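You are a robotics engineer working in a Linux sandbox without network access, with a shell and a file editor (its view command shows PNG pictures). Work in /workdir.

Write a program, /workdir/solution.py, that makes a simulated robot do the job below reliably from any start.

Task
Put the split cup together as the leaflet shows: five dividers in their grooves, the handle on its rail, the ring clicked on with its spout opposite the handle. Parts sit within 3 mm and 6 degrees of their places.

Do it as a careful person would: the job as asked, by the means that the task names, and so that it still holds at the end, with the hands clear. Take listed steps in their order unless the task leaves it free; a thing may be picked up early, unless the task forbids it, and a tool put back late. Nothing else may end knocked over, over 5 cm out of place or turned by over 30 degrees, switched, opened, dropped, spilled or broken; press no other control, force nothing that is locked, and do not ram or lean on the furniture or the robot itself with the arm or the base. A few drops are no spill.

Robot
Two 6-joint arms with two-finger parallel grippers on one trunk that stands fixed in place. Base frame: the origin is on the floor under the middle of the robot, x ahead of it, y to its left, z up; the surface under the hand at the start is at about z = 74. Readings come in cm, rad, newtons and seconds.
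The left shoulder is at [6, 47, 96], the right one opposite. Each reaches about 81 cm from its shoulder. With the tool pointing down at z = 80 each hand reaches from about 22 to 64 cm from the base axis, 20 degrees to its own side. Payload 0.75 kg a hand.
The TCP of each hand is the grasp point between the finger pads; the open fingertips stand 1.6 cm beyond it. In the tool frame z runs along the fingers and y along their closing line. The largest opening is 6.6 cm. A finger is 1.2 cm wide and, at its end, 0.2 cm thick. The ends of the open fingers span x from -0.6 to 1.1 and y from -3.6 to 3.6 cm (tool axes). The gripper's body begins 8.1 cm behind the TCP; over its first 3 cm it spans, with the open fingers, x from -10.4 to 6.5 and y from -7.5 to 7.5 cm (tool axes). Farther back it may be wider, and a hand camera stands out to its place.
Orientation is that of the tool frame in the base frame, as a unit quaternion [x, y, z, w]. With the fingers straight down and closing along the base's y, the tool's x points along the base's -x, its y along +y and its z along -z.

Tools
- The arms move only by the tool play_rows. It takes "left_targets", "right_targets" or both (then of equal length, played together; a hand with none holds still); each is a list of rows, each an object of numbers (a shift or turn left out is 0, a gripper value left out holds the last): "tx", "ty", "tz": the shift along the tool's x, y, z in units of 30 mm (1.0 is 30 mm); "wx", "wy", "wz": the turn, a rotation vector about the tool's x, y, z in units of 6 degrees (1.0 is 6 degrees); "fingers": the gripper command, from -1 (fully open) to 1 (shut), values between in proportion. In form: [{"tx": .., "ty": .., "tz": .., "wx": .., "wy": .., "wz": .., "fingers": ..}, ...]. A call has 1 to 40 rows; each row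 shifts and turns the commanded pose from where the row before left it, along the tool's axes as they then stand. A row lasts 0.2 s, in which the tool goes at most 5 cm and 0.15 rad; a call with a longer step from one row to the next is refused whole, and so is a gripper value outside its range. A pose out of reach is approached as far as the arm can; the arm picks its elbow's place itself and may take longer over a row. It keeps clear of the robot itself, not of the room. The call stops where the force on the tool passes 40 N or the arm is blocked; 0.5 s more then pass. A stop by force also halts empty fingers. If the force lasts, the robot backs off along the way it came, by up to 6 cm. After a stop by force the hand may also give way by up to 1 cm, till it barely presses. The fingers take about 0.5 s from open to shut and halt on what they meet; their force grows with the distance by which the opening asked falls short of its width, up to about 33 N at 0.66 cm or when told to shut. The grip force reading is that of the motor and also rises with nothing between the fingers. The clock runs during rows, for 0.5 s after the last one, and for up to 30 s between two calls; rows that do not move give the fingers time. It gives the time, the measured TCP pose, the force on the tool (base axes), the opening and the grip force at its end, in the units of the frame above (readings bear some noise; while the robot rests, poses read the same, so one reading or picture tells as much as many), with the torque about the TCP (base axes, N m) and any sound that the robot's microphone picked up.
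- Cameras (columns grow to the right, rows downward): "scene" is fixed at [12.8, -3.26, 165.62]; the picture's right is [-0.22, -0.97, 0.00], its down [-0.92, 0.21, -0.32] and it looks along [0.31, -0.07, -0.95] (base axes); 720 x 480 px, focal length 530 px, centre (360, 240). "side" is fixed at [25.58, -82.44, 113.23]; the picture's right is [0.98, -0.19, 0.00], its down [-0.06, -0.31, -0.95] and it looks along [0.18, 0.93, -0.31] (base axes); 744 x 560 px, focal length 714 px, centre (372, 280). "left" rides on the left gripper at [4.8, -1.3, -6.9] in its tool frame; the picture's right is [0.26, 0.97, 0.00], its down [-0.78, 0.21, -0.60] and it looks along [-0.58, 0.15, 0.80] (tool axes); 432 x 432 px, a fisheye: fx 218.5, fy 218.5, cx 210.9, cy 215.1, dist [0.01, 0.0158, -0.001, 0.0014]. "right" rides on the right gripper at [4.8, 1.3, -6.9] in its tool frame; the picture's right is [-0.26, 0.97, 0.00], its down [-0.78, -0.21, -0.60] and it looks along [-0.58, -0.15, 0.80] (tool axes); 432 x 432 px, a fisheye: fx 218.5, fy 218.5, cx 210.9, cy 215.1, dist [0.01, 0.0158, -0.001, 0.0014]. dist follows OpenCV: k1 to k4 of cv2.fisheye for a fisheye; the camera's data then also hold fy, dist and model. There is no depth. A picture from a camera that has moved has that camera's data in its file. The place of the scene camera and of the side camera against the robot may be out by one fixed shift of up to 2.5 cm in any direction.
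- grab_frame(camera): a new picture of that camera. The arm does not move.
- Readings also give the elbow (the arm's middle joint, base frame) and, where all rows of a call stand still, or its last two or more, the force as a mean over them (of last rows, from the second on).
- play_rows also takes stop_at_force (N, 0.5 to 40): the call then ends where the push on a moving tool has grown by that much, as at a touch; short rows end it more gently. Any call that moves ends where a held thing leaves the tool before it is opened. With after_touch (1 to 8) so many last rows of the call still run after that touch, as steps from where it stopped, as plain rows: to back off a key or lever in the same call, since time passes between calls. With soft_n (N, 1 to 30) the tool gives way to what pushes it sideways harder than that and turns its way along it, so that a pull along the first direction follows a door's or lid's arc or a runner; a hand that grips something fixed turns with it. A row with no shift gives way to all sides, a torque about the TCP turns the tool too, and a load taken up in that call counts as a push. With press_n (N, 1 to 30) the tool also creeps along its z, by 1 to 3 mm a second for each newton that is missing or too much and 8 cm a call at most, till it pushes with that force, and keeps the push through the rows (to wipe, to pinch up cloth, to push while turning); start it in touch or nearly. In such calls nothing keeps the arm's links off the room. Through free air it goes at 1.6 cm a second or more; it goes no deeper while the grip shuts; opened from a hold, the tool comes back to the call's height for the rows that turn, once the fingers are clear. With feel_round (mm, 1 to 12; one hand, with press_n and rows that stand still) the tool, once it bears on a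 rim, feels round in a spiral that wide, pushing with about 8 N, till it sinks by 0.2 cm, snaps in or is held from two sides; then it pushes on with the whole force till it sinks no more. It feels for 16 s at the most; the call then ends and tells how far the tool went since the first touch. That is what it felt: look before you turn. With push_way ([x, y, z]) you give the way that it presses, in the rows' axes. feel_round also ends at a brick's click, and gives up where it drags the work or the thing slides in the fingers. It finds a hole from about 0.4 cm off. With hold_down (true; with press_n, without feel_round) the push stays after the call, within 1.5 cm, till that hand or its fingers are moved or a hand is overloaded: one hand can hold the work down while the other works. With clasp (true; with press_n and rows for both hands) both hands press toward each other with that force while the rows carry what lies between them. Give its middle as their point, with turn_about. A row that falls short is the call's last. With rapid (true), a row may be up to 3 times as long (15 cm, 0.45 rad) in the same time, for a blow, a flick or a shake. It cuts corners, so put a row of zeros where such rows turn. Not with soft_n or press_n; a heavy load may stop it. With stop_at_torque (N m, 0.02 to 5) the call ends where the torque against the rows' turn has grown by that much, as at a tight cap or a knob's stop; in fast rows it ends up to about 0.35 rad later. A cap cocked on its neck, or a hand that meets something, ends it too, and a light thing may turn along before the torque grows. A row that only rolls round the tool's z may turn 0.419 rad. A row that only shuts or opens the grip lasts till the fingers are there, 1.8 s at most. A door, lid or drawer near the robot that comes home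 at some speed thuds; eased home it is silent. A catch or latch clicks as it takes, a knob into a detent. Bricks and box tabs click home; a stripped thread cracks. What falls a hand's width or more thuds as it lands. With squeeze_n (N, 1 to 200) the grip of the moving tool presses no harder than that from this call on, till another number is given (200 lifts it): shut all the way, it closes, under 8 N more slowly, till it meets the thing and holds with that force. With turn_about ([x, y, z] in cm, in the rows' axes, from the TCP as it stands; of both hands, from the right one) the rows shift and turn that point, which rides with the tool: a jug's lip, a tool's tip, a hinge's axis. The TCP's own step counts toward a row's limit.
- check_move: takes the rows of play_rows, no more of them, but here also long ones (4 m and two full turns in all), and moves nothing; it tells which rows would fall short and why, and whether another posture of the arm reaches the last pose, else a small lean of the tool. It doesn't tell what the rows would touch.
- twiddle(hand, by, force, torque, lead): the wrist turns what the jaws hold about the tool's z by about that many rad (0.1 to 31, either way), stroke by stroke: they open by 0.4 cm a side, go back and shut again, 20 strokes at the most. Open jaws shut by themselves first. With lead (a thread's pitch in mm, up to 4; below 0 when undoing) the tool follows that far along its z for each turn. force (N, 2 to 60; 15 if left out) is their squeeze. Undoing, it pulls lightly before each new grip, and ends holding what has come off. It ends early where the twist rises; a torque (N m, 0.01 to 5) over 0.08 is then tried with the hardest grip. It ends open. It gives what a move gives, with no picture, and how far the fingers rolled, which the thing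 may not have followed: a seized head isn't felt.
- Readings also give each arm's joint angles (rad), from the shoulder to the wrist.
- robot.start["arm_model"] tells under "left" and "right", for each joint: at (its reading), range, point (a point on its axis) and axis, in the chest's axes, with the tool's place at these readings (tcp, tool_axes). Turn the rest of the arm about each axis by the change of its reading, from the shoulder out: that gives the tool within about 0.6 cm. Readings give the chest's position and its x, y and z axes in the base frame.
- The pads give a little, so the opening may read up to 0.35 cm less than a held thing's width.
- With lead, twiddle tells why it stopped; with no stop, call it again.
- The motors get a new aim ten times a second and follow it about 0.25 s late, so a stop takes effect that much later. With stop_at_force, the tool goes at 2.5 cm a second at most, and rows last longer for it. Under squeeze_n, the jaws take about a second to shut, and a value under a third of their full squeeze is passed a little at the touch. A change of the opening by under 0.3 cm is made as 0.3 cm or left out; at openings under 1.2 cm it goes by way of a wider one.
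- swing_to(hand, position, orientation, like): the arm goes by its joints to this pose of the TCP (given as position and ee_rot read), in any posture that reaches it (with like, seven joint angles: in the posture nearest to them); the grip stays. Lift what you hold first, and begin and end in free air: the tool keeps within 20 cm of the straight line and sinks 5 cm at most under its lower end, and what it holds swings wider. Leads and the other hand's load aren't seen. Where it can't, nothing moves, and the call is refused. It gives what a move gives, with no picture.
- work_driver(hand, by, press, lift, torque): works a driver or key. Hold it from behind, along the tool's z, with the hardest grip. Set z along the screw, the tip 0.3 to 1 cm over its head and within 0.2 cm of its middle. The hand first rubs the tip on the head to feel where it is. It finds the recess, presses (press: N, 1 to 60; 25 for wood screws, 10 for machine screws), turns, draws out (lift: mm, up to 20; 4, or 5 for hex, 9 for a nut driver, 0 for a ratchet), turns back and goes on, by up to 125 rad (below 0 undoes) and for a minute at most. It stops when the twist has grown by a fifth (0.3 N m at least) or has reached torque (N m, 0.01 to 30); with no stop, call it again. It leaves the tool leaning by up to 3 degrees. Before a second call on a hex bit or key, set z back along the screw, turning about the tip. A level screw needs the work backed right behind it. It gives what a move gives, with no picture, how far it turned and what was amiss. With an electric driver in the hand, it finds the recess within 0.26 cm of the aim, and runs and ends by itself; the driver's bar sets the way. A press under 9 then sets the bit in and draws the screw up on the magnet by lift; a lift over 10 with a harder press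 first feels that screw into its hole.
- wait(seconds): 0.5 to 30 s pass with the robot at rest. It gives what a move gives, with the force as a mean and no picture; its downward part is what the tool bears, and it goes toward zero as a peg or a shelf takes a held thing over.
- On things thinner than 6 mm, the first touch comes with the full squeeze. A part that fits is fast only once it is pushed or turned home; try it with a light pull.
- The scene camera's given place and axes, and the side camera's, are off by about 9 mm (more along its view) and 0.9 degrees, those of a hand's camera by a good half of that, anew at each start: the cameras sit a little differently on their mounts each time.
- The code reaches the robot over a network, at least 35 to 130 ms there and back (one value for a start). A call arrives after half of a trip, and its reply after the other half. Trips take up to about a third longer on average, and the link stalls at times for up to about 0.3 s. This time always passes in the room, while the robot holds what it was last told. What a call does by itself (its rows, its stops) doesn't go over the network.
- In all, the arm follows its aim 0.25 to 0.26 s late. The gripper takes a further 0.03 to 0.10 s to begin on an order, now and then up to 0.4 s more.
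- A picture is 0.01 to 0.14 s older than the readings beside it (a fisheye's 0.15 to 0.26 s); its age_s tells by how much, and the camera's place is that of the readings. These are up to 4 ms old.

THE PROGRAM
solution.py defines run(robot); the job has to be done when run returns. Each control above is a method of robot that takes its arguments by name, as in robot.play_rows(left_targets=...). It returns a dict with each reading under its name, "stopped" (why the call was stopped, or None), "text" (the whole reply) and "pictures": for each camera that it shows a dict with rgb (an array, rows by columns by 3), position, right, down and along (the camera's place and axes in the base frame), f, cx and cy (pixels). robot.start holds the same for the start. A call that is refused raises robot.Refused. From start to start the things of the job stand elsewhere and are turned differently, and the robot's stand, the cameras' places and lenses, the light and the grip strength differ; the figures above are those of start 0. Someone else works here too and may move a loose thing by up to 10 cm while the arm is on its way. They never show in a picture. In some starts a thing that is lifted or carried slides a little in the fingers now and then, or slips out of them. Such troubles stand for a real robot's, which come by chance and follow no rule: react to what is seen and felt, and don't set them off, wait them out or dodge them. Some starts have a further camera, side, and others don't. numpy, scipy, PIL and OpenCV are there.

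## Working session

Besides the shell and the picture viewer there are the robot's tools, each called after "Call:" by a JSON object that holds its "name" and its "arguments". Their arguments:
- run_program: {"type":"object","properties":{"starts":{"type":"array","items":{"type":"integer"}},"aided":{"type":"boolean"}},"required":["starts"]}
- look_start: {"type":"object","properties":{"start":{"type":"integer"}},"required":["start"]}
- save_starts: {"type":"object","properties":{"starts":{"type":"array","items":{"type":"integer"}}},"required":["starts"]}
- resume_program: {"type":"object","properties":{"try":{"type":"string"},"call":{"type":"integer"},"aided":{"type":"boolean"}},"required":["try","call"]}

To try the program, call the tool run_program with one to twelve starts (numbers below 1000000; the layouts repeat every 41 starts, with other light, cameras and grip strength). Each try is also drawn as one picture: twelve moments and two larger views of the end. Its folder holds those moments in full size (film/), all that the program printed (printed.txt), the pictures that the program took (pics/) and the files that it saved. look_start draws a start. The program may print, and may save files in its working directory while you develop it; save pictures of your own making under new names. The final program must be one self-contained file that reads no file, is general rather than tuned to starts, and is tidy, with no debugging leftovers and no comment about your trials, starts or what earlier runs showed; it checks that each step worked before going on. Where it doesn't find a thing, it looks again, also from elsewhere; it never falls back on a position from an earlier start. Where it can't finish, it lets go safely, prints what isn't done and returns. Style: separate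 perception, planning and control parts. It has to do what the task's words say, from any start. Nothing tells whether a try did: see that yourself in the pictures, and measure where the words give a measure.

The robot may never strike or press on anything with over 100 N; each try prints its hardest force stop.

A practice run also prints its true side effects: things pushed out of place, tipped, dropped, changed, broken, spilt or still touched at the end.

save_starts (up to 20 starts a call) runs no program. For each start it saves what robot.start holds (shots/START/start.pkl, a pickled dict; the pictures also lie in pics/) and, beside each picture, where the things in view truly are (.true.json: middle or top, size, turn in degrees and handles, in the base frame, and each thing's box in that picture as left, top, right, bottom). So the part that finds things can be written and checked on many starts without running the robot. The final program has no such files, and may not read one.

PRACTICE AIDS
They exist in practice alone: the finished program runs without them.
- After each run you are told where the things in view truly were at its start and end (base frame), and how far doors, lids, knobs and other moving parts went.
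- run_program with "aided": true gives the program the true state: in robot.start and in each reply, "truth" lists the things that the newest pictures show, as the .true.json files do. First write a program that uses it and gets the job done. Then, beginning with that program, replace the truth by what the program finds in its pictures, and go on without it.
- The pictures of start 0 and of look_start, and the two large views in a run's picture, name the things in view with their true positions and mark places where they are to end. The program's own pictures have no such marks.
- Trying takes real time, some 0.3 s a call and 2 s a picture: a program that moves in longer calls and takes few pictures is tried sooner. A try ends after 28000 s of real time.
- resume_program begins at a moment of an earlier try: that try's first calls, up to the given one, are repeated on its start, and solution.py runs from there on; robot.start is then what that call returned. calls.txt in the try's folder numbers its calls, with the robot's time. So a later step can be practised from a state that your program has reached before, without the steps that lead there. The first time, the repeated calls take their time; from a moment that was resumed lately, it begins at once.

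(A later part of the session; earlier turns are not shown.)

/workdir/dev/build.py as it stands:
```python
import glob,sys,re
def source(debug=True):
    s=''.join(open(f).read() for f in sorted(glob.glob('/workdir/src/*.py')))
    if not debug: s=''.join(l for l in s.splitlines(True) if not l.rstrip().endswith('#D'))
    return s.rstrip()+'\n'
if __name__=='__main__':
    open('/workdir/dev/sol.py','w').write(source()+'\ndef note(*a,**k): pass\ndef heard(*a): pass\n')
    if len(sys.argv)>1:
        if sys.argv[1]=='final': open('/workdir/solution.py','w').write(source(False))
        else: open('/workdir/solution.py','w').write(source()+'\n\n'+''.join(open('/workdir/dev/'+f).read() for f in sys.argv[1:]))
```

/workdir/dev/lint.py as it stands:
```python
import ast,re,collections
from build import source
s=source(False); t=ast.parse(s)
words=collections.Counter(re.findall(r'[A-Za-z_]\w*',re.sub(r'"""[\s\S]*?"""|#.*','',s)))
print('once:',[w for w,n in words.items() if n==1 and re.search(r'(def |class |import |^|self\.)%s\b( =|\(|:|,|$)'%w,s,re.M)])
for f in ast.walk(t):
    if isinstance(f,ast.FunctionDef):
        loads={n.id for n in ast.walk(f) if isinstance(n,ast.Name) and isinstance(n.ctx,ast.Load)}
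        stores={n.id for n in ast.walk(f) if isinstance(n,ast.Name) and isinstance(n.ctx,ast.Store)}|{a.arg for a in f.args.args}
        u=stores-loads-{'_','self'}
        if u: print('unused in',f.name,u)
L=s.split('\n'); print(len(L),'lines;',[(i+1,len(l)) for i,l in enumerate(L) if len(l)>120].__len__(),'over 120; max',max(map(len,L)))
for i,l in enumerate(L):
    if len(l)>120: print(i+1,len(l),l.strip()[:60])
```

```bash
cd /workdir/dev; python3 chk.py '033*' | tail -20; python3 build.py final; python3 lint.py; cd /workdir; wc solution.py; grep -n -E "note\(|heard\(|#D|traceback|truth|open\(|pickle|imwrite" solution.py | head
```

```text
ns/033_start117809 7 0.17 blue divider 1
ns/033_start146963 7 0.10 red divider 0
ns/033_start223167 7 0.13 red divider 1
ns/033_start455551 7 0.12 cup handle 1
ns/033_start511784 7 0.14 red divider 1
ns/033_start550923 7 0.14 yellow divider 0
ns/033_start702234 7 0.15 red divider 1
ns/033_start740436 7 0.12 cup handle 1
ns/033_start803459 7 0.11 cup handle 1
uns/033_start85372 7 0.15 red divider 0
ns/033_start894997 7 0.08 red divider 0
uns/033_start98426 7 0.16 blue divider 0
once: ['__getitem__', '__len__']
unused in candidates {'score'}
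2250 lines; 0 over 120; max 120
  2249  12517 106327 solution.py
```

```bash
cd /workdir; grep -n -i -E "trial|earlier|practice|tries|debug|todo|\bstarts?\b|print\(" solution.py | head -40; sed -n 1,40p solution.py
```

```text
67:def between(start, end, share):
69:    rotation = Rotation.from_rotvec(share * to_twist(inverse(start) @ end)[3:]).as_matrix()
70:    return frame(start[:3, :3] @ rotation, start[:3, 3] + share * (end[:3, 3] - start[:3, 3]))
723:        def across(trial):
724:            return ((picture.project(apply(trial, points)) - pixels) * normals).sum(1)
1014:        self.fixed_cameras = [camera for camera in ("scene", "side") if camera in robot.start["pictures"]]
1273:def straight(start, end):
1274:    twist = to_twist(inverse(start) @ end)
1276:    return [between(start, end, step / count) for step in range(1, count + 1)]
1279:def swing(hand, start, end):
1281:    first, last = joints_for(hand, start), joints_for(hand, end)
1286:def route(hand, start, goal, points, obstacles, floors=(SAFE_HEIGHT,)):
1287:    """Tool poses from start to goal that keep the points clear: up to one of the floors, across, and down."""
1300:        if norm((goal - start)[:2, 3]) < 3 and norm(to_twist(inverse(start) @ goal)[3:]) < 0.8:
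1301:            yield straight(start, goal)
1303:            up, over = lifted(start, floor, back), lifted(goal, floor, back)
1304:            yield straight(start, up) + swing(hand, up, over) + straight(over, goal)
1306:    needed, best = min(1.5, room([start, goal]) - 0.3), (-np.inf, None)
1308:        joints = joints_for(hand, np.array([start] + poses))
1452:def footprint(corners):
1466:    points = apply_each(poses, footprint(corners))
1597:def pace(start, end, speed):
1599:    twist = to_twist(inverse(start) @ end)
1610:        self._read(robot.start)
1656:            start, end = self.command, tool_pose(self.hand, joints)
1657:            count = max(1, int(np.ceil(pace(start, end, 4.5))))
1659:                pose = between(start, end, step / count)
2245:        print("The split cup is put together.")
2249:        print("Stopped because %s.  Not fitted: %s." % (reason, ", ".join(missing) or "nothing"))
"""Puts the split cup together: five dividers, then the handle, then the spout ring.

Every part is located by fitting its known shape to the outlines in the hand cameras' pictures.
The same fits calibrate the arms as the job goes on.  Lengths are in cm, angles in rad.
"""
import contextlib
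import functools
import itertools
from dataclasses import dataclass, replace

import cv2
import numpy as np
from scipy.spatial import ConvexHull
from scipy.spatial.transform import Rotation

# ======================================================================================
# Geometry
# ======================================================================================

DEG = np.pi / 180
X, Y, Z = np.eye(3)


def frame(rotation=None, position=(0, 0, 0)):
    """A 4 x 4 pose."""
    pose = np.eye(4)
    if rotation is not None:
        pose[:3, :3] = rotation
    pose[:3, 3] = position
    return pose


def shift(x=0.0, y=0.0, z=0.0):
    return frame(None, (x, y, z))


def turn(axis, angle):
    return frame(Rotation.from_rotvec(axis * angle).as_matrix())
```

Call:
{"name": "run_program", "arguments": {"starts": [40,61531,174282,287034,399785,512537,625289,738040,850761,963513,76266,189020]}}

```text
start 40: the program ran to its end; ended at 538 s after 309 calls; force stops 0; side effects: none; picture: runs/034_start40/film.png
truly, at the start (base frame, cm): split cup middle [50.4, -19.4, 78.2], turned -150.0 degrees; blue divider middle [46.4, 11.5, 78.5], turned -65.0 degrees; yellow divider middle [54.2, 15.2, 78.5], turned -65.0 degrees; yellow divider middle [39.0, 7.9, 78.5], turned -65.0 degrees; red divider middle [42.6, 9.7, 78.5], turned -65.0 degrees; red divider middle [50.2, 13.3, 78.5], turned -65.0 degrees; cup handle middle [37.8, -15.2, 76.9], turned -176.0 degrees; spout ring middle [43.9, -37.9, 75.3], turned -60.0 degrees; divider rack middle [46.5, 11.5, 75.1], turned -65.0 degrees; red painting middle [42.6, 45.0, 74.8], turned -96.0 degrees
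truly, at the end (base frame, cm): split cup middle [41.4, -6.6, 78.2], turned -31.0 degrees; blue divider middle [40.8, -6.3, 78.4], turned -31.0 degrees; yellow divider middle [41.6, -4.8, 78.4], turned -31.0 degrees; yellow divider middle [39.9, -7.7, 78.4], turned -31.0 degrees; red divider middle [39.1, -9.1, 78.4], turned -31.0 degrees; red divider middle [42.5, -3.5, 78.4], turned -31.0 degrees; cup handle middle [47.5, -10.2, 78.1], turned -31.0 degrees; spout ring middle [40.0, -5.8, 83.1], turned -30.0 degrees; red painting middle [42.6, 45.0, 74.8], turned -96.0 degrees; purple painting middle [55.6, 45.0, 74.8], turned -82.0 degrees; blue painting middle [42.6, 90.0, 74.8], turned -86.0 degrees
The split cup is put together.

start 61531: the program ran to its end; ended at 538 s after 305 calls; force stops 0; side effects: none; picture: runs/034_start61531/film.png
truly, at the start (base frame, cm): split cup middle [47.8, 11.3, 78.2], turned 3.0 degrees; blue divider middle [32.0, 25.5, 78.5], turned -82.0 degrees; yellow divider middle [40.5, 26.6, 78.5], turned -82.0 degrees; yellow divider middle [23.9, 24.4, 78.5], turned -82.0 degrees; red divider middle [27.9, 24.9, 78.5], turned -82.0 degrees; red divider middle [36.2, 26.0, 78.5], turned -82.0 degrees; cup handle middle [34.3, -9.3, 76.9], turned 30.0 degrees; spout ring middle [48.4, -6.7, 75.3], turned 165.0 degrees; divider rack middle [32.1, 25.5, 75.1], turned -82.0 degrees; split cup leaflet middle [74.4, -3.2, 87.3], turned -86.0 degrees; red painting middle [32.6, 65.0, 74.8], turned -96.0 degrees; purple painting middle [45.6, 65.0, 74.8], turned -82.0 degrees
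truly, at the end (base frame, cm): split cup middle [30.7, 5.5, 78.2], turned -46.0 degrees; blue divider middle [30.3, 6.0, 78.4], turned -46.0 degrees; yellow divider middle [31.5, 7.1, 78.4], turned -46.0 degrees; yellow divider middle [29.0, 4.8, 78.4], turned -46.0 degrees; red divider middle [27.9, 3.6, 78.4], turned -46.0 degrees; red divider middle [32.7, 8.2, 78.4], turned -46.0 degrees; cup handle middle [35.6, 0.4, 78.1], turned -46.0 degrees; spout ring middle [29.6, 6.6, 83.1], turned -46.0 degrees; purple painting middle [45.6, 65.0, 74.8], turned -82.0 degrees; hub disc middle [50.6, -63.5, 74.7], turned -90.0 degrees; spindle knob middle [57.6, -57.5, 74.9], turned -90.0 degrees
The split cup is put together.

start 174282: the program ran to its end; ended at 587 s after 332 calls; force stops 0; side effects: none; picture: runs/034_start174282/film.png
truly, at the start (base frame, cm): split cup middle [33.2, 2.8, 78.2], turned 88.0 degrees; blue divider middle [39.4, 20.1, 78.5], turned -102.0 degrees; yellow divider middle [47.8, 18.4, 78.5], turned -102.0 degrees; yellow divider middle [31.4, 21.8, 78.5], turned -102.0 degrees; red divider middle [35.3, 21.0, 78.5], turned -102.0 degrees; red divider middle [43.5, 19.3, 78.5], turned -102.0 degrees; cup handle middle [48.8, -0.3, 76.9], turned -130.0 degrees; spout ring middle [45.5, -27.4, 75.3], turned -146.0 degrees; divider rack middle [39.5, 20.1, 75.1], turned -102.0 degrees; red painting middle [32.6, 55.0, 74.8], turned -96.0 degrees; purple painting middle [45.6, 55.0, 74.8], turned -82.0 degrees; split cup leaflet middle [73.2, -14.7, 87.3], turned -100.0 degrees
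truly, at the end (base frame, cm): split cup middle [34.3, -0.5, 78.2], turned 84.0 degrees; blue divider middle [34.2, -1.2, 78.4], turned -96.0 degrees; yellow divider middle [32.6, -1.0, 78.4], turned -96.0 degrees; yellow divider middle [35.9, -1.3, 78.4], turned -96.0 degrees; red divider middle [37.5, -1.5, 78.4], turned -96.0 degrees; red divider middle [30.9, -0.9, 78.4], turned -95.0 degrees; cup handle middle [35.1, 6.6, 78.1], turned 84.0 degrees; spout ring middle [34.1, -2.0, 83.1], turned 84.0 degrees; red painting middle [32.6, 55.0, 74.8], turned -96.0 degrees; purple painting middle [45.6, 55.0, 74.8], turned -82.0 degrees; hub disc middle [50.6, -73.5, 74.7], turned -90.0 degrees; spindle knob middle [57.6, -67.5, 74.9], turned -90.0 degrees
The split cup is put together.

start 287034: the program ran to its end; ended at 575 s after 318 calls; force stops 0; side effects: none; picture: runs/034_start287034/film.png
truly, at the start (base frame, cm): split cup middle [37.6, 3.4, 78.2], turned -157.0 degrees; blue divider middle [44.8, 20.2, 78.5], turned -70.0 degrees; yellow divider middle [52.9, 23.1, 78.5], turned -70.0 degrees; yellow divider middle [37.1, 17.4, 78.5], turned -70.0 degrees; red divider middle [40.9, 18.8, 78.5], turned -70.0 degrees; red divider middle [48.7, 21.6, 78.5], turned -70.0 degrees; cup handle middle [25.3, -27.1, 76.9], turned 41.0 degrees; spout ring middle [41.7, -20.1, 75.3], turned 9.0 degrees; divider rack middle [44.9, 20.2, 75.1], turned -70.0 degrees; split cup leaflet middle [73.2, -0.8, 87.3], turned -83.0 degrees
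truly, at the end (base frame, cm): split cup middle [31.5, -5.4, 78.2], turned -48.0 degrees; blue divider middle [31.1, -5.0, 78.4], turned -48.0 degrees; yellow divider middle [32.4, -3.9, 78.4], turned -49.0 degrees; yellow divider middle [29.8, -6.1, 78.4], turned -48.0 degrees; red divider middle [28.7, -7.1, 78.4], turned -48.0 degrees; red divider middle [33.6, -2.8, 78.4], turned -48.0 degrees; cup handle middle [36.2, -10.7, 78.1], turned -48.0 degrees; spout ring middle [30.5, -4.2, 83.1], turned -50.0 degrees; red painting middle [32.6, 55.0, 74.8], turned -96.0 degrees; purple painting middle [45.6, 55.0, 74.8], turned -82.0 degrees; hub disc middle [50.6, -73.5, 74.7], turned -90.0 degrees; spindle knob middle [57.6, -67.5, 74.9], turned -90.0 degrees
The split cup is put together.

start 399785: the program ran to its end; ended at 659 s after 355 calls; force stops 0; side effects: none; picture: runs/034_start399785/film.png
truly, at the start (base frame, cm): split cup middle [49.8, -6.0, 78.2], turned -178.0 degrees; blue divider middle [40.4, 8.3, 78.5], turned -62.0 degrees; yellow divider middle [48.0, 12.3, 78.5], turned -62.0 degrees; yellow divider middle [33.1, 4.5, 78.5], turned -62.0 degrees; red divider middle [36.6, 6.4, 78.5], turned -62.0 degrees; red divider middle [44.1, 10.2, 78.5], turned -62.0 degrees; cup handle middle [59.4, -19.8, 76.9], turned 169.0 degrees; spout ring middle [38.8, -29.0, 75.3], turned 126.0 degrees; divider rack middle [40.4, 8.3, 75.1], turned -62.0 degrees; red painting middle [37.6, 45.0, 74.8], turned -96.0 degrees
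truly, at the end (base frame, cm): split cup middle [32.1, -9.6, 78.2], turned 115.0 degrees; blue divider middle [32.4, -10.3, 78.4], turned -65.0 degrees; yellow divider middle [30.9, -11.0, 78.4], turned -65.0 degrees; yellow divider middle [33.9, -9.5, 78.4], turned -65.0 degrees; red divider middle [29.3, -11.6, 78.4], turned -65.0 degrees; red divider middle [35.4, -8.9, 78.4], turned -65.0 degrees; cup handle middle [29.0, -3.3, 78.1], turned 115.0 degrees; spout ring middle [32.7, -11.1, 83.1], turned 114.0 degrees; red painting middle [37.6, 45.0, 74.8], turned -96.0 degrees; purple painting middle [50.6, 45.0, 74.8], turned -82.0 degrees
The split cup is put together.

start 512537: the program ran to its end; ended at 579 s after 328 calls; force stops 0; side effects: none; picture: runs/034_start512537/film.png
truly, at the start (base frame, cm): split cup middle [37.3, 5.1, 78.2], turned -138.0 degrees; blue divider middle [41.9, 24.2, 78.5], turned -82.0 degrees; yellow divider middle [50.5, 25.3, 78.5], turned -82.0 degrees; yellow divider middle [33.8, 23.1, 78.5], turned -82.0 degrees; red divider middle [37.8, 23.6, 78.5], turned -82.0 degrees; red divider middle [46.1, 24.7, 78.5], turned -82.0 degrees; cup handle middle [51.5, -0.5, 76.9], turned -39.0 degrees; spout ring middle [31.6, -18.1, 75.3], turned -109.0 degrees; divider rack middle [42.0, 24.2, 75.1], turned -82.0 degrees; split cup leaflet middle [70.4, 9.9, 87.3], turned -95.0 degrees; purple painting middle [40.6, 60.0, 74.8], turned -82.0 degrees; red painting middle [27.6, 60.0, 74.8], turned -96.0 degrees
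truly, at the end (base frame, cm): split cup middle [33.0, -2.4, 78.2], turned -41.0 degrees; blue divider middle [32.5, -1.9, 78.4], turned -41.0 degrees; yellow divider middle [33.6, -0.7, 78.4], turned -41.0 degrees; yellow divider middle [31.5, -3.3, 78.4], turned -41.0 degrees; red divider middle [30.4, -4.5, 78.4], turned -41.0 degrees; red divider middle [34.8, 0.5, 78.4], turned -41.0 degrees; cup handle middle [38.4, -7.0, 78.1], turned -41.0 degrees; spout ring middle [31.8, -1.3, 83.1], turned -41.0 degrees; hub disc middle [45.6, -68.5, 74.7], turned -90.0 degrees; spindle knob middle [52.6, -62.5, 74.9], turned -90.0 degrees
The split cup is put together.

start 625289: the program ran to its end; ended at 562 s after 322 calls; force stops 0; side effects: none; picture: runs/034_start625289/film.png
truly, at the start (base frame, cm): split cup middle [41.9, -8.6, 78.2], turned -121.0 degrees; blue divider middle [39.0, 11.3, 78.5], turned -86.0 degrees; yellow divider middle [47.6, 11.9, 78.5], turned -86.0 degrees; yellow divider middle [30.9, 10.8, 78.5], turned -86.0 degrees; red divider middle [34.9, 11.1, 78.5], turned -86.0 degrees; red divider middle [43.2, 11.6, 78.5], turned -86.0 degrees; cup handle middle [58.5, -5.5, 76.9], turned 68.0 degrees; spout ring middle [47.4, -29.3, 75.3], turned 11.0 degrees; divider rack middle [39.1, 11.3, 75.1], turned -86.0 degrees
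truly, at the end (base frame, cm): split cup middle [36.2, -7.6, 78.2], turned -66.0 degrees; blue divider middle [35.9, -7.0, 78.4], turned -66.0 degrees; yellow divider middle [34.4, -7.7, 78.4], turned -66.0 degrees; yellow divider middle [37.4, -6.3, 78.4], turned -66.0 degrees; red divider middle [32.9, -8.3, 78.4], turned -66.0 degrees; red divider middle [38.9, -5.8, 78.4], turned -66.0 degrees; cup handle middle [39.1, -14.1, 78.1], turned -66.0 degrees; spout ring middle [35.5, -6.2, 83.1], turned -67.0 degrees; red painting middle [37.6, 60.0, 74.8], turned -96.0 degrees; purple painting middle [50.6, 60.0, 74.8], turned -82.0 degrees; hub disc middle [55.6, -68.5, 74.7], turned -90.0 degrees; spindle knob middle [62.6, -62.5, 74.9], turned -90.0 degrees
The split cup is put together.

start 738040: the program ran to its end; ended at 573 s after 336 calls; force stops 0; side effects: none; picture: runs/034_start738040/film.png
truly, at the start (base frame, cm): split cup middle [50.4, -19.4, 78.2], turned -150.0 degrees; blue divider middle [46.4, 11.5, 78.5], turned -65.0 degrees; yellow divider middle [54.2, 15.2, 78.5], turned -65.0 degrees; yellow divider middle [39.0, 7.9, 78.5], turned -65.0 degrees; red divider middle [42.6, 9.7, 78.5], turned -65.0 degrees; red divider middle [50.2, 13.3, 78.5], turned -65.0 degrees; cup handle middle [37.8, -15.2, 76.9], turned -176.0 degrees; spout ring middle [43.9, -37.9, 75.3], turned -60.0 degrees; divider rack middle [46.5, 11.5, 75.1], turned -65.0 degrees; red painting middle [42.6, 45.0, 74.8], turned -96.0 degrees
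truly, at the end (base frame, cm): split cup middle [38.4, -4.6, 78.2], turned -40.0 degrees; blue divider middle [37.9, -4.2, 78.4], turned -40.0 degrees; yellow divider middle [36.8, -5.5, 78.4], turned -40.0 degrees; yellow divider middle [39.0, -2.9, 78.4], turned -40.0 degrees; red divider middle [39.9, -1.6, 78.4], turned -40.0 degrees; red divider middle [35.7, -6.7, 78.4], turned -40.0 degrees; cup handle middle [43.8, -9.2, 78.1], turned -40.0 degrees; spout ring middle [37.2, -3.6, 83.1], turned -40.0 degrees; red painting middle [42.6, 45.0, 74.8], turned -96.0 degrees; purple painting middle [55.6, 45.0, 74.8], turned -82.0 degrees
The split cup is put together.

start 850761: the program ran to its end; ended at 622 s after 345 calls; force stops 0; side effects: none; picture: runs/034_start850761/film.png
truly, at the start (base frame, cm): split cup middle [52.7, 5.8, 78.2], turned 110.0 degrees; blue divider middle [53.5, 26.9, 78.5], turned -98.0 degrees; yellow divider middle [62.1, 25.7, 78.5], turned -98.0 degrees; yellow divider middle [45.4, 27.9, 78.5], turned -98.0 degrees; red divider middle [49.4, 27.4, 78.5], turned -98.0 degrees; red divider middle [57.7, 26.3, 78.5], turned -98.0 degrees; cup handle middle [40.6, -10.1, 76.9], turned 20.0 degrees; spout ring middle [56.2, -17.3, 75.3], turned -127.0 degrees; divider rack middle [53.6, 26.9, 75.1], turned -98.0 degrees
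truly, at the end (base frame, cm): split cup middle [39.3, 2.2, 78.2], turned -82.0 degrees; blue divider middle [39.2, 2.9, 78.4], turned 98.0 degrees; yellow divider middle [37.5, 2.7, 78.4], turned 98.0 degrees; yellow divider middle [40.9, 3.1, 78.4], turned 98.0 degrees; red divider middle [35.9, 2.5, 78.4], turned -82.0 degrees; red divider middle [42.4, 3.4, 78.4], turned -82.0 degrees; cup handle middle [40.3, -4.8, 78.1], turned -82.0 degrees; spout ring middle [39.0, 3.8, 83.1], turned -81.0 degrees; red painting middle [42.6, 60.0, 74.8], turned -96.0 degrees; purple painting middle [55.6, 60.0, 74.8], turned -82.0 degrees
The split cup is put together.

start 963513: the program ran to its end; ended at 556 s after 312 calls; force stops 0; side effects: none; picture: runs/034_start963513/film.png
truly, at the start (base frame, cm): split cup middle [45.4, 7.7, 78.2], turned 85.0 degrees; blue divider middle [44.9, 25.2, 78.5], turned -94.0 degrees; yellow divider middle [53.5, 24.7, 78.5], turned -94.0 degrees; yellow divider middle [36.7, 25.8, 78.5], turned -94.0 degrees; red divider middle [40.7, 25.5, 78.5], turned -94.0 degrees; red divider middle [49.1, 25.0, 78.5], turned -94.0 degrees; cup handle middle [35.1, 9.3, 76.9], turned -82.0 degrees; spout ring middle [33.6, -9.4, 75.3], turned 36.0 degrees; divider rack middle [45.0, 25.2, 75.1], turned -94.0 degrees; split cup leaflet middle [69.6, 12.4, 87.3], turned -82.0 degrees; purple painting middle [40.6, 65.0, 74.8], turned -82.0 degrees; red painting middle [27.6, 65.0, 74.8], turned -96.0 degrees
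truly, at the end (base frame, cm): split cup middle [26.7, 3.3, 78.2], turned -101.0 degrees; blue divider middle [26.8, 4.0, 78.4], turned -101.0 degrees; yellow divider middle [28.5, 3.7, 78.4], turned -101.0 degrees; yellow divider middle [25.1, 4.3, 78.4], turned -101.0 degrees; red divider middle [23.6, 4.7, 78.4], turned -101.0 degrees; red divider middle [30.1, 3.3, 78.4], turned -101.0 degrees; cup handle middle [25.4, -3.6, 78.1], turned -101.0 degrees; spout ring middle [27.0, 4.9, 83.1], turned -102.0 degrees; red painting middle [27.6, 65.0, 74.8], turned -96.0 degrees; purple painting middle [40.6, 65.0, 74.8], turned -82.0 degrees; hub disc middle [45.6, -63.5, 74.7], turned -90.0 degrees; spindle knob middle [52.6, -57.5, 74.9], turned -90.0 degrees
The split cup is put together.

start 76266: the program ran to its end; ended at 557 s after 308 calls; force stops 0; side effects: none; picture: runs/034_start76266/film.png
truly, at the start (base frame, cm): split cup middle [46.7, -10.8, 78.2], turned 69.0 degrees; blue divider middle [38.7, 12.6, 78.5], turned -72.0 degrees; yellow divider middle [46.9, 15.3, 78.5], turned -72.0 degrees; yellow divider middle [30.9, 10.1, 78.5], turned -72.0 degrees; red divider middle [34.7, 11.3, 78.5], turned -72.0 degrees; red divider middle [42.7, 13.9, 78.5], turned -72.0 degrees; cup handle middle [29.7, -15.2, 76.9], turned 46.0 degrees; spout ring middle [40.2, -33.3, 75.3], turned 145.0 degrees; divider rack middle [38.8, 12.6, 75.1], turned -72.0 degrees; split cup leaflet middle [71.0, -20.9, 87.3], turned -83.0 degrees
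truly, at the end (base frame, cm): split cup middle [27.0, -4.0, 78.2], turned 108.0 degrees; blue divider middle [27.2, -4.6, 78.4], turned -72.0 degrees; yellow divider middle [28.8, -4.1, 78.4], turned -72.0 degrees; yellow divider middle [25.6, -5.2, 78.4], turned -72.0 degrees; red divider middle [24.1, -5.8, 78.4], turned -72.0 degrees; red divider middle [30.4, -3.7, 78.4], turned -72.0 degrees; cup handle middle [24.9, 2.7, 78.1], turned 108.0 degrees; spout ring middle [27.5, -5.5, 83.1], turned 108.0 degrees; red painting middle [32.6, 50.0, 74.8], turned -96.0 degrees; purple painting middle [45.6, 50.0, 74.8], turned -82.0 degrees; hub disc middle [50.6, -78.5, 74.7], turned -90.0 degrees
The split cup is put together.

start 189020: the program ran to its end; ended at 523 s after 303 calls; force stops 0; side effects: none; picture: runs/034_start189020/film.png
truly, at the start (base frame, cm): split cup middle [30.9, -9.9, 78.2], turned -133.0 degrees; blue divider middle [37.8, 11.0, 78.5], turned -109.0 degrees; yellow divider middle [46.0, 8.2, 78.5], turned -109.0 degrees; yellow divider middle [30.1, 13.7, 78.5], turned -109.0 degrees; red divider middle [33.9, 12.4, 78.5], turned -109.0 degrees; red divider middle [41.8, 9.7, 78.5], turned -109.0 degrees; cup handle middle [26.7, -26.8, 76.9], turned -44.0 degrees; spout ring middle [39.1, -26.9, 75.3], turned 73.0 degrees; divider rack middle [37.9, 11.0, 75.1], turned -109.0 degrees; split cup leaflet middle [64.0, -14.2, 87.3], turned -86.0 degrees
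truly, at the end (base frame, cm): split cup middle [30.3, -5.1, 78.2], turned 115.0 degrees; blue divider middle [30.5, -5.7, 78.4], turned -65.0 degrees; yellow divider middle [29.0, -6.4, 78.4], turned -65.0 degrees; yellow divider middle [32.2, -5.0, 78.4], turned -65.0 degrees; red divider middle [33.6, -4.3, 78.4], turned -65.0 degrees; red divider middle [27.6, -7.1, 78.4], turned -65.0 degrees; cup handle middle [27.3, 1.3, 78.1], turned 115.0 degrees; spout ring middle [31.0, -6.6, 83.1], turned 116.0 degrees; red painting middle [32.6, 45.0, 74.8], turned -96.0 degrees; purple painting middle [45.6, 45.0, 74.8], turned -82.0 degrees; hub disc middle [50.6, -83.5, 74.7], turned -90.0 degrees
The split cup is put together.
```

```bash
cd /workdir/dev; cp ../solution.py final_v1.py; cat chk.py; cat > u034.txt <<'EOF'
40 split cup [41.4, -6.6, 78.2] -31; blue divider [40.8, -6.3, 78.4] -31; yellow divider [41.6, -4.8, 78.4] -31; yellow divider [39.9, -7.7, 78.4] -31; red divider [39.1, -9.1, 78.4] -31; red divider [42.5, -3.5, 78.4] -31; cup handle [47.5, -10.2, 78.1] -31; spout ring [40.0, -5.8, 83.1] -30
61531 split cup [30.7, 5.5, 78.2] -46; blue divider [30.3, 6.0, 78.4] -46; yellow divider [31.5, 7.1, 78.4] -46; yellow divider [29.0, 4.8, 78.4] -46; red divider [27.9, 3.6, 78.4] -46; red divider [32.7, 8.2, 78.4] -46; cup handle [35.6, 0.4, 78.1] -46; spout ring [29.6, 6.6, 83.1] -46
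174282 split cup [34.3, -0.5, 78.2] 84; blue divider [34.2, -1.2, 78.4] -96; yellow divider [32.6, -1.0, 78.4] -96; yellow divider [35.9, -1.3, 78.4] -96; red divider [37.5, -1.5, 78.4] -96; red divider [30.9, -0.9, 78.4] -95; cup handle [35.1, 6.6, 78.1] 84; spout ring [34.1, -2.0, 83.1] 84
287034 split cup [31.5, -5.4, 78.2] -48; blue divider [31.1, -5.0, 78.4] -48; yellow divider [32.4, -3.9, 78.4] -49; yellow divider [29.8, -6.1, 78.4] -48; red divider [28.7, -7.1, 78.4] -48; red divider [33.6, -2.8, 78.4] -48; cup handle [36.2, -10.7, 78.1] -48; spout ring [30.5, -4.2, 83.1] -50
399785 split cup [32.1, -9.6, 78.2] 115; blue divider [32.4, -10.3, 78.4] -65; yellow divider [30.9, -11.0, 78.4] -65; yellow divider [33.9, -9.5, 78.4] -65; red divider [29.3, -11.6, 78.4] -65; red divider [35.4, -8.9, 78.4] -65; cup handle [29.0, -3.3, 78.1] 115; spout ring [32.7, -11.1, 83.1] 114
512537 split cup [33.0, -2.4, 78.2] -41; blue divider [32.5, -1.9, 78.4] -41; yellow divider [33.6, -0.7, 78.4] -41; yellow divider [31.5, -3.3, 78.4] -41; red divider [30.4, -4.5, 78.4] -41; red divider [34.8, 0.5, 78.4] -41; cup handle [38.4, -7.0, 78.1] -41; spout ring [31.8, -1.3, 83.1] -41
625289 split cup [36.2, -7.6, 78.2] -66; blue divider [35.9, -7.0, 78.4] -66; yellow divider [34.4, -7.7, 78.4] -66; yellow divider [37.4, -6.3, 78.4] -66; red divider [32.9, -8.3, 78.4] -66; red divider [38.9, -5.8, 78.4] -66; cup handle [39.1, -14.1, 78.1] -66; spout ring [35.5, -6.2, 83.1] -67
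738040 split cup [38.4, -4.6, 78.2] -40; blue divider [37.9, -4.2, 78.4] -40; yellow divider [36.8, -5.5, 78.4] -40; yellow divider [39.0, -2.9, 78.4] -40; red divider [39.9, -1.6, 78.4] -40; red divider [35.7, -6.7, 78.4] -40; cup handle [43.8, -9.2, 78.1] -40; spout ring [37.2, -3.6, 83.1] -40
850761 split cup [39.3, 2.2, 78.2] -82; blue divider [39.2, 2.9, 78.4] 98; yellow divider [37.5, 2.7, 78.4] 98; yellow divider [40.9, 3.1, 78.4] 98; red divider [35.9, 2.5, 78.4] -82; red divider [42.4, 3.4, 78.4] -82; cup handle [40.3, -4.8, 78.1] -82; spout ring [39.0, 3.8, 83.1] -81
963513 split cup [26.7, 3.3, 78.2] -101; blue divider [26.8, 4.0, 78.4] -101; yellow divider [28.5, 3.7, 78.4] -101; yellow divider [25.1, 4.3, 78.4] -101; red divider [23.6, 4.7, 78.4] -101; red divider [30.1, 3.3, 78.4] -101; cup handle [25.4, -3.6, 78.1] -101; spout ring [27.0, 4.9, 83.1] -102
76266 split cup [27.0, -4.0, 78.2] 108; blue divider [27.2, -4.6, 78.4] -72; yellow divider [28.8, -4.1, 78.4] -72; yellow divider [25.6, -5.2, 78.4] -72; red divider [24.1, -5.8, 78.4] -72; red divider [30.4, -3.7, 78.4] -72; cup handle [24.9, 2.7, 78.1] 108; spout ring [27.5, -5.5, 83.1] 108
189020 split cup [30.3, -5.1, 78.2] 115; blue divider [30.5, -5.7, 78.4] -65; yellow divider [29.0, -6.4, 78.4] -65; yellow divider [32.2, -5.0, 78.4] -65; red divider [33.6, -4.3, 78.4] -65; red divider [27.6, -7.1, 78.4] -65; cup handle [27.3, 1.3, 78.1] 115; spout ring [31.0, -6.6, 83.1] 116
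EOF
python3 chk.py u034.txt; ls ../runs/034_start40; head -30 ../runs/034_start40/calls.txt | cut -c1-220
```

```text
import numpy as np,re,sys,pickle,glob
def check(items):
    """items: (name, centre, yaw). Worst offset (cm) and turn (deg) of the parts against their places in the cup."""
    (_,c,yaw),=[i for i in items if i[0]=='split cup']; a=np.radians(yaw); R=np.array([[np.cos(a),np.sin(a),0],[-np.sin(a),np.cos(a),0],[0,0,1]])
    places={'blue divider':[(0,0,.17)],'yellow divider':[(0,1.72,.17),(0,-1.72,.17)],'red divider':[(0,3.33,.17),(0,-3.33,.17)],'cup handle':[(7.7,0,-.17)],'spout ring':[(-.95,0,4.9)]}
    out=[]
    for n,p,y in items:
        if n in places:
            q=R@(np.array(p)-c)+[.65,0,0]; d=[np.linalg.norm(q-w) for w in places[n]]; k=int(np.argmin(d)); places[n].pop(k)
            m=180 if 'divider' in n else 360; out.append((d[k],abs((y-yaw+m/2)%m-m/2),n))
    return len(out),max(out)[::2],max(o[1] for o in out)
if __name__=='__main__':
    if sys.argv[1].endswith('.txt'):
        for l in open(sys.argv[1]):
            it=[(n.strip(),np.array(eval(p)),float(y)) for n,p,y in re.findall(r'([a-z ]+) (\[.*?\]) (-?[\d.]+)',l)]
            n,(d,w),t=check(it); print(l.split()[0],n,'worst %.2f cm (%s), %.0f deg'%(d,w,t))
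    else:
      for d in sorted(glob.glob('/workdir/runs/'+sys.argv[1])):
        REC=pickle.load(open(d+'/rec.pkl','rb'))[1]; T=[r['truth'] for n,r in REC if n=='grab_frame'][-1]
        try: n,(dd,w),t=check([(t['name'],np.array(t['centre']),t['yaw']) for t in T]); print(d[-18:],n,'%.2f %s %.0f'%(dd,w,t))
        except Exception as e: print(d,e)
40 7 worst 0.13 cm (yellow divider), 1 deg
61531 7 worst 0.10 cm (red divider), 0 deg
174282 7 worst 0.13 cm (cup handle), 1 deg
287034 7 worst 0.15 cm (yellow divider), 2 deg
399785 7 worst 0.17 cm (cup handle), 1 deg
512537 7 worst 0.13 cm (yellow divider), 0 deg
625289 7 worst 0.17 cm (red divider), 1 deg
738040 7 worst 0.15 cm (red divider), 0 deg
850761 7 worst 0.14 cm (red divider), 1 deg
963513 7 worst 0.14 cm (red divider), 1 deg
76266 7 worst 0.17 cm (red divider), 0 deg
189020 7 worst 0.08 cm (yellow divider), 1 deg
calls.txt
film
film.png
pics
printed.txt
solution.py
1 1.0 s play_rows
2 2.0 s wait
3 2.1 s grab_frame
4 8.2 s play_rows
5 9.1 s play_rows
6 10.1 s wait
7 10.2 s grab_frame
8 15.3 s play_rows
9 15.3 s grab_frame
10 21.8 s play_rows
11 22.9 s wait
12 22.9 s grab_frame
13 26.9 s play_rows
14 28.0 s wait
15 28.0 s grab_frame
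16 33.6 s play_rows
17 39.0 s play_rows
18 40.0 s wait
19 40.1 s grab_frame
20 45.8 s play_rows
21 50.6 s play_rows
22 51.6 s wait
23 51.7 s grab_frame
24 57.5 s play_rows
25 59.1 s play_rows
26 60.1 s wait
27 60.1 s grab_frame
28 62.2 s play_rows
29 64.1 s play_rows
30 65.2 s wait
```

View /workdir/runs/034_start40/film.png

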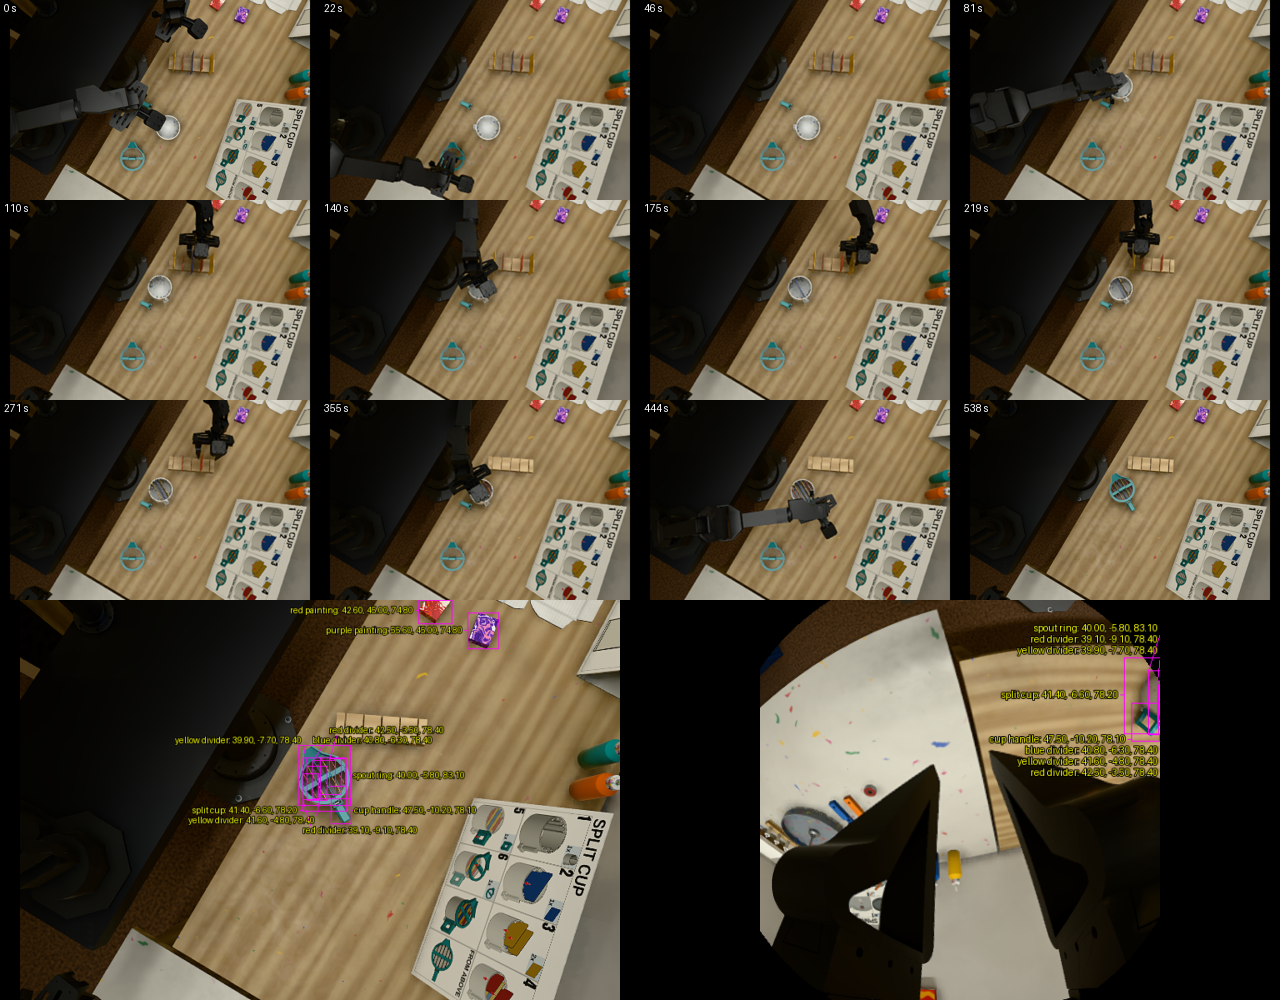

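```bash
cd /workdir/runs; for d in 034_*; do echo "$d layout $(( ${d#034_start} % 41 )): $(cut -d' ' -f4- $d/calls.txt | sort | uniq -c | tr '\n' ';' | tr -s ' ')"; done; python3 -c "
import random
random.seed(5)
print([41*random.randrange(300,24000)+l for l in (31,32,34,35,37,39,0,3,7,14,21,26)])"; sed -n 2085,2250p ../solution.py
```

```text
034_start174282 layout 32:  82 grab_frame; 169 play_rows; 81 wait;
034_start189020 layout 10:  71 grab_frame; 162 play_rows; 70 wait;
034_start287034 layout 34:  74 grab_frame; 171 play_rows; 73 wait;
034_start399785 layout 35:  81 grab_frame; 194 play_rows; 80 wait;
034_start40 layout 40:  72 grab_frame; 166 play_rows; 71 wait;
034_start512537 layout 37:  78 grab_frame; 173 play_rows; 77 wait;
034_start61531 layout 31:  72 grab_frame; 162 play_rows; 71 wait;
034_start625289 layout 39:  76 grab_frame; 171 play_rows; 75 wait;
034_start738040 layout 40:  79 grab_frame; 179 play_rows; 78 wait;
034_start76266 layout 6:  71 grab_frame; 167 play_rows; 70 wait;
034_start850761 layout 11:  81 grab_frame; 184 play_rows; 80 wait;
034_start963513 layout 13:  74 grab_frame; 165 play_rows; 73 wait;
[849182, 355502, 494002, 939919, 888302, 724427, 51250, 637840, 346867, 884179, 81980, 223025]

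    def lead(self, arm, poses, tolerance, corrections=0):
        """Leads the held part slowly through these poses in the cup; tells whether it got to the last one."""
        self.feed(arm, poses, 0.25)
        for left in range(corrections, -1, -1):
            now = self.observe_fitting(arm)
            miss = foot_miss(arm.load.shape, now, poses[-1])
            if (miss < tolerance).all() or not left or miss.max() > 0.8:
                break
            arm.take_stock(0.7)
            self.feed(arm, poses[-1:], 0.25)
        return (miss < tolerance).all()

    def enter(self, arm, seat, over, leaning, inside):
        """Leads the held part a little way into the cup, again if it doesn't go in; gives its pose there.

        over, leaning, inside: how closely it has to keep to its way at these three stages.
        """
        arm.load.at_cup = True
        for _ in range(4):
            way = [seat @ pose for pose in entry_way(arm.load.shape, inverse(arm.grip))]
            self.hover(arm, way[0], over)
            if self.lead(arm, way[1:3], leaning, corrections=2) and self.lead(arm, way[3:], inside) or arm.has_clicked:
                return way[-1]
            self.withdraw(arm)
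        raise Misfit("the %s doesn't go in" % arm.load.name)

    def confirm_seat(self, arm, part, seat):
        """Looks whether a part is on this seat, and if so takes it as fitted."""
        for picture in self.looks(arm):
            part.seat = seat
            if part is self.scene.ring or self.eyes.locate(arm, picture, self.scene.cup):
                if self.eyes.is_seated(arm, picture, part):
                    return True
            part.seat = None
        return False

    def leave_seated(self, arm, seat, opening, rise):
        """Lets go of a part in the cup and makes sure that it stays on its seat."""
        part = arm.load
        self.let_go(arm, opening, rise)
        if not self.confirm_seat(arm, part, seat):
            raise Lost(part, "isn't on its seat")

    def has_dropped_in(self, part, seat):
        """Looks from several sides whether a part that was lost has come to rest on its seat."""
        return any(self.confirm_seat(arm, part, seat) for arm in self.views_of_cup((0, 50)))

    # ---- the steps ----

    def fit_divider(self, groove):
        dividers, seat = self.scene.loose_dividers(groove[0]), divider_seat(*groove)
        for divider in dividers:
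            if divider.is_astray:
                if self.has_dropped_in(divider, seat):
                    return
                raise DeadEnd("a %s has fallen where the fingers can't take it" % divider.name)
        move = len(self.scene.free_hands) == 2 and plan_rack_move(self.scene)
        if move:
            self.slide_rack(*move)
        arm, seat = self.fetch(dividers, seat)
        entered = self.enter(arm, seat, (0.2, 0.12, 0.5), (0.22, 0.16, 0.3), (0.6, 0.3, 0.7))
        fingertips = apply(inverse(arm.grip), FINGERTIP)[2] + seat[2, 3]
        self.feed(arm, [entered, shift(z=5.2) @ seat, shift(z=max(0.3, CUP_HEIGHT - 1.1 - fingertips)) @ seat], 0.5)
        self.leave_seated(arm, seat, 0.9, 3)

    def fit_handle(self):
        handle = self.scene.handle
        if handle.at_cup and not handle.grasp and self.has_dropped_in(handle, HANDLE_SEAT):
            return
        arm, seat = self.fetch([handle], HANDLE_SEAT)
        entered = self.enter(arm, seat, (0.15, 0.07, 0.5), (0.3, 0.15, 0.35), (0.3, 0.3, 0.8))
        self.feed(arm, [entered, shift(z=-0.2) @ seat], 0.5)
        if arm.lag > 0.5:
            arm.press(8, 1.6)
        self.leave_seated(arm, seat, 3.2, 5)

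    @property
    def clicked_arm(self):
        return next((arm for arm in self.arms.values() if arm.has_clicked), None)

    def fit_ring(self):
        if self.clicked_arm:
            return
        arm, seat = self.fetch([self.scene.ring], RING_SEAT)
        self.enter(arm, seat, (0.12, 0.2, 0.5), (0.3, 0.35, 0.5), (0.4, 0.6, 0.8))
        for force in (26, 30, 30):
            arm.press(force, 2.4)
            if arm.has_clicked:
                return
        raise Misfit("the ring doesn't click on")

    def leave_ring(self):
        self.let_go(self.clicked_arm, 2.6, 3)
        if not self.confirm_seat(self.clicked_arm, self.scene.ring, RING_SEAT):
            raise DeadEnd("the ring has clicked, but isn't seen on its seat")

    def finish(self):
        for arm in self.arms.values():
            self.park(arm)

    # ---- carrying on after troubles ----

    def withdraw(self, arm):
        """Lifts a hand, and what it holds, clear of the work."""
        lowest = apply(arm.pose, swept_points(arm.gap, arm.load, arm.grip))[:, 2].min()
        if lowest < SAFE_HEIGHT and not (arm.load and not arm.load.grasp.for_fitting):
            arm.lift(SAFE_HEIGHT - lowest)
            arm.take_stock()

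    def put_down(self, arm):
        self.eyes.measure_grip(arm, self.eyes.picture(arm))
        place = plan_set_down(self.scene, arm.load)
        if place is None:
            raise Trouble("there is no free place for the " + arm.load.name)
        self.set_down(arm, place)

    def recover(self, trouble, again):
        if self.clicked_arm:        # lifting the ring would now lift the whole cup
            return
        for arm in self.arms.values():
            self.withdraw(arm)
            take_anew = arm.load and isinstance(trouble, Misfit) and not arm.load.is_divider
            if take_anew or (arm.load and not arm.load.grasp.for_fitting):
                self.put_down(arm)
        if isinstance(trouble, Lost):
            self.seek(trouble.thing)
        elif isinstance(trouble, Misfit) and again:
            self.stand_cup(forced=True)

    def persist(self, step):
        trouble = None
        for attempt in range(6):
            try:
                if trouble:
                    self.recover(trouble, again=attempt > 1)
                return step()
            except Trouble as new_trouble:
                trouble = new_trouble
        raise DeadEnd(trouble)

    def assemble(self):
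        dividers = [functools.partial(self.fit_divider, groove) for groove in GROOVES]
        for step in [self.prepare, self.place_cup, *dividers,
                     self.fit_handle, self.fit_ring, self.leave_ring, self.finish]:
            self.persist(step)

    def give_up(self):
        """Leaves what is held on the table and takes the hands away, as far as that can be done."""
        for arm in self.arms.values():
            for step in (self.withdraw, self.put_down, self.park):
                if arm.load or step != self.put_down:
                    with contextlib.suppress(Trouble):
                        step(arm)


def run(robot):
    job = Job(robot)
    try:
        job.assemble()
        print("The split cup is put together.")
    except Exception as reason:     # whatever ends the job early, the hands must let go
        job.give_up()
        missing = [part.name for part in job.scene.parts if part.seat is None]
        print("Stopped because %s.  Not fitted: %s." % (reason, ", ".join(missing) or "nothing"))
```

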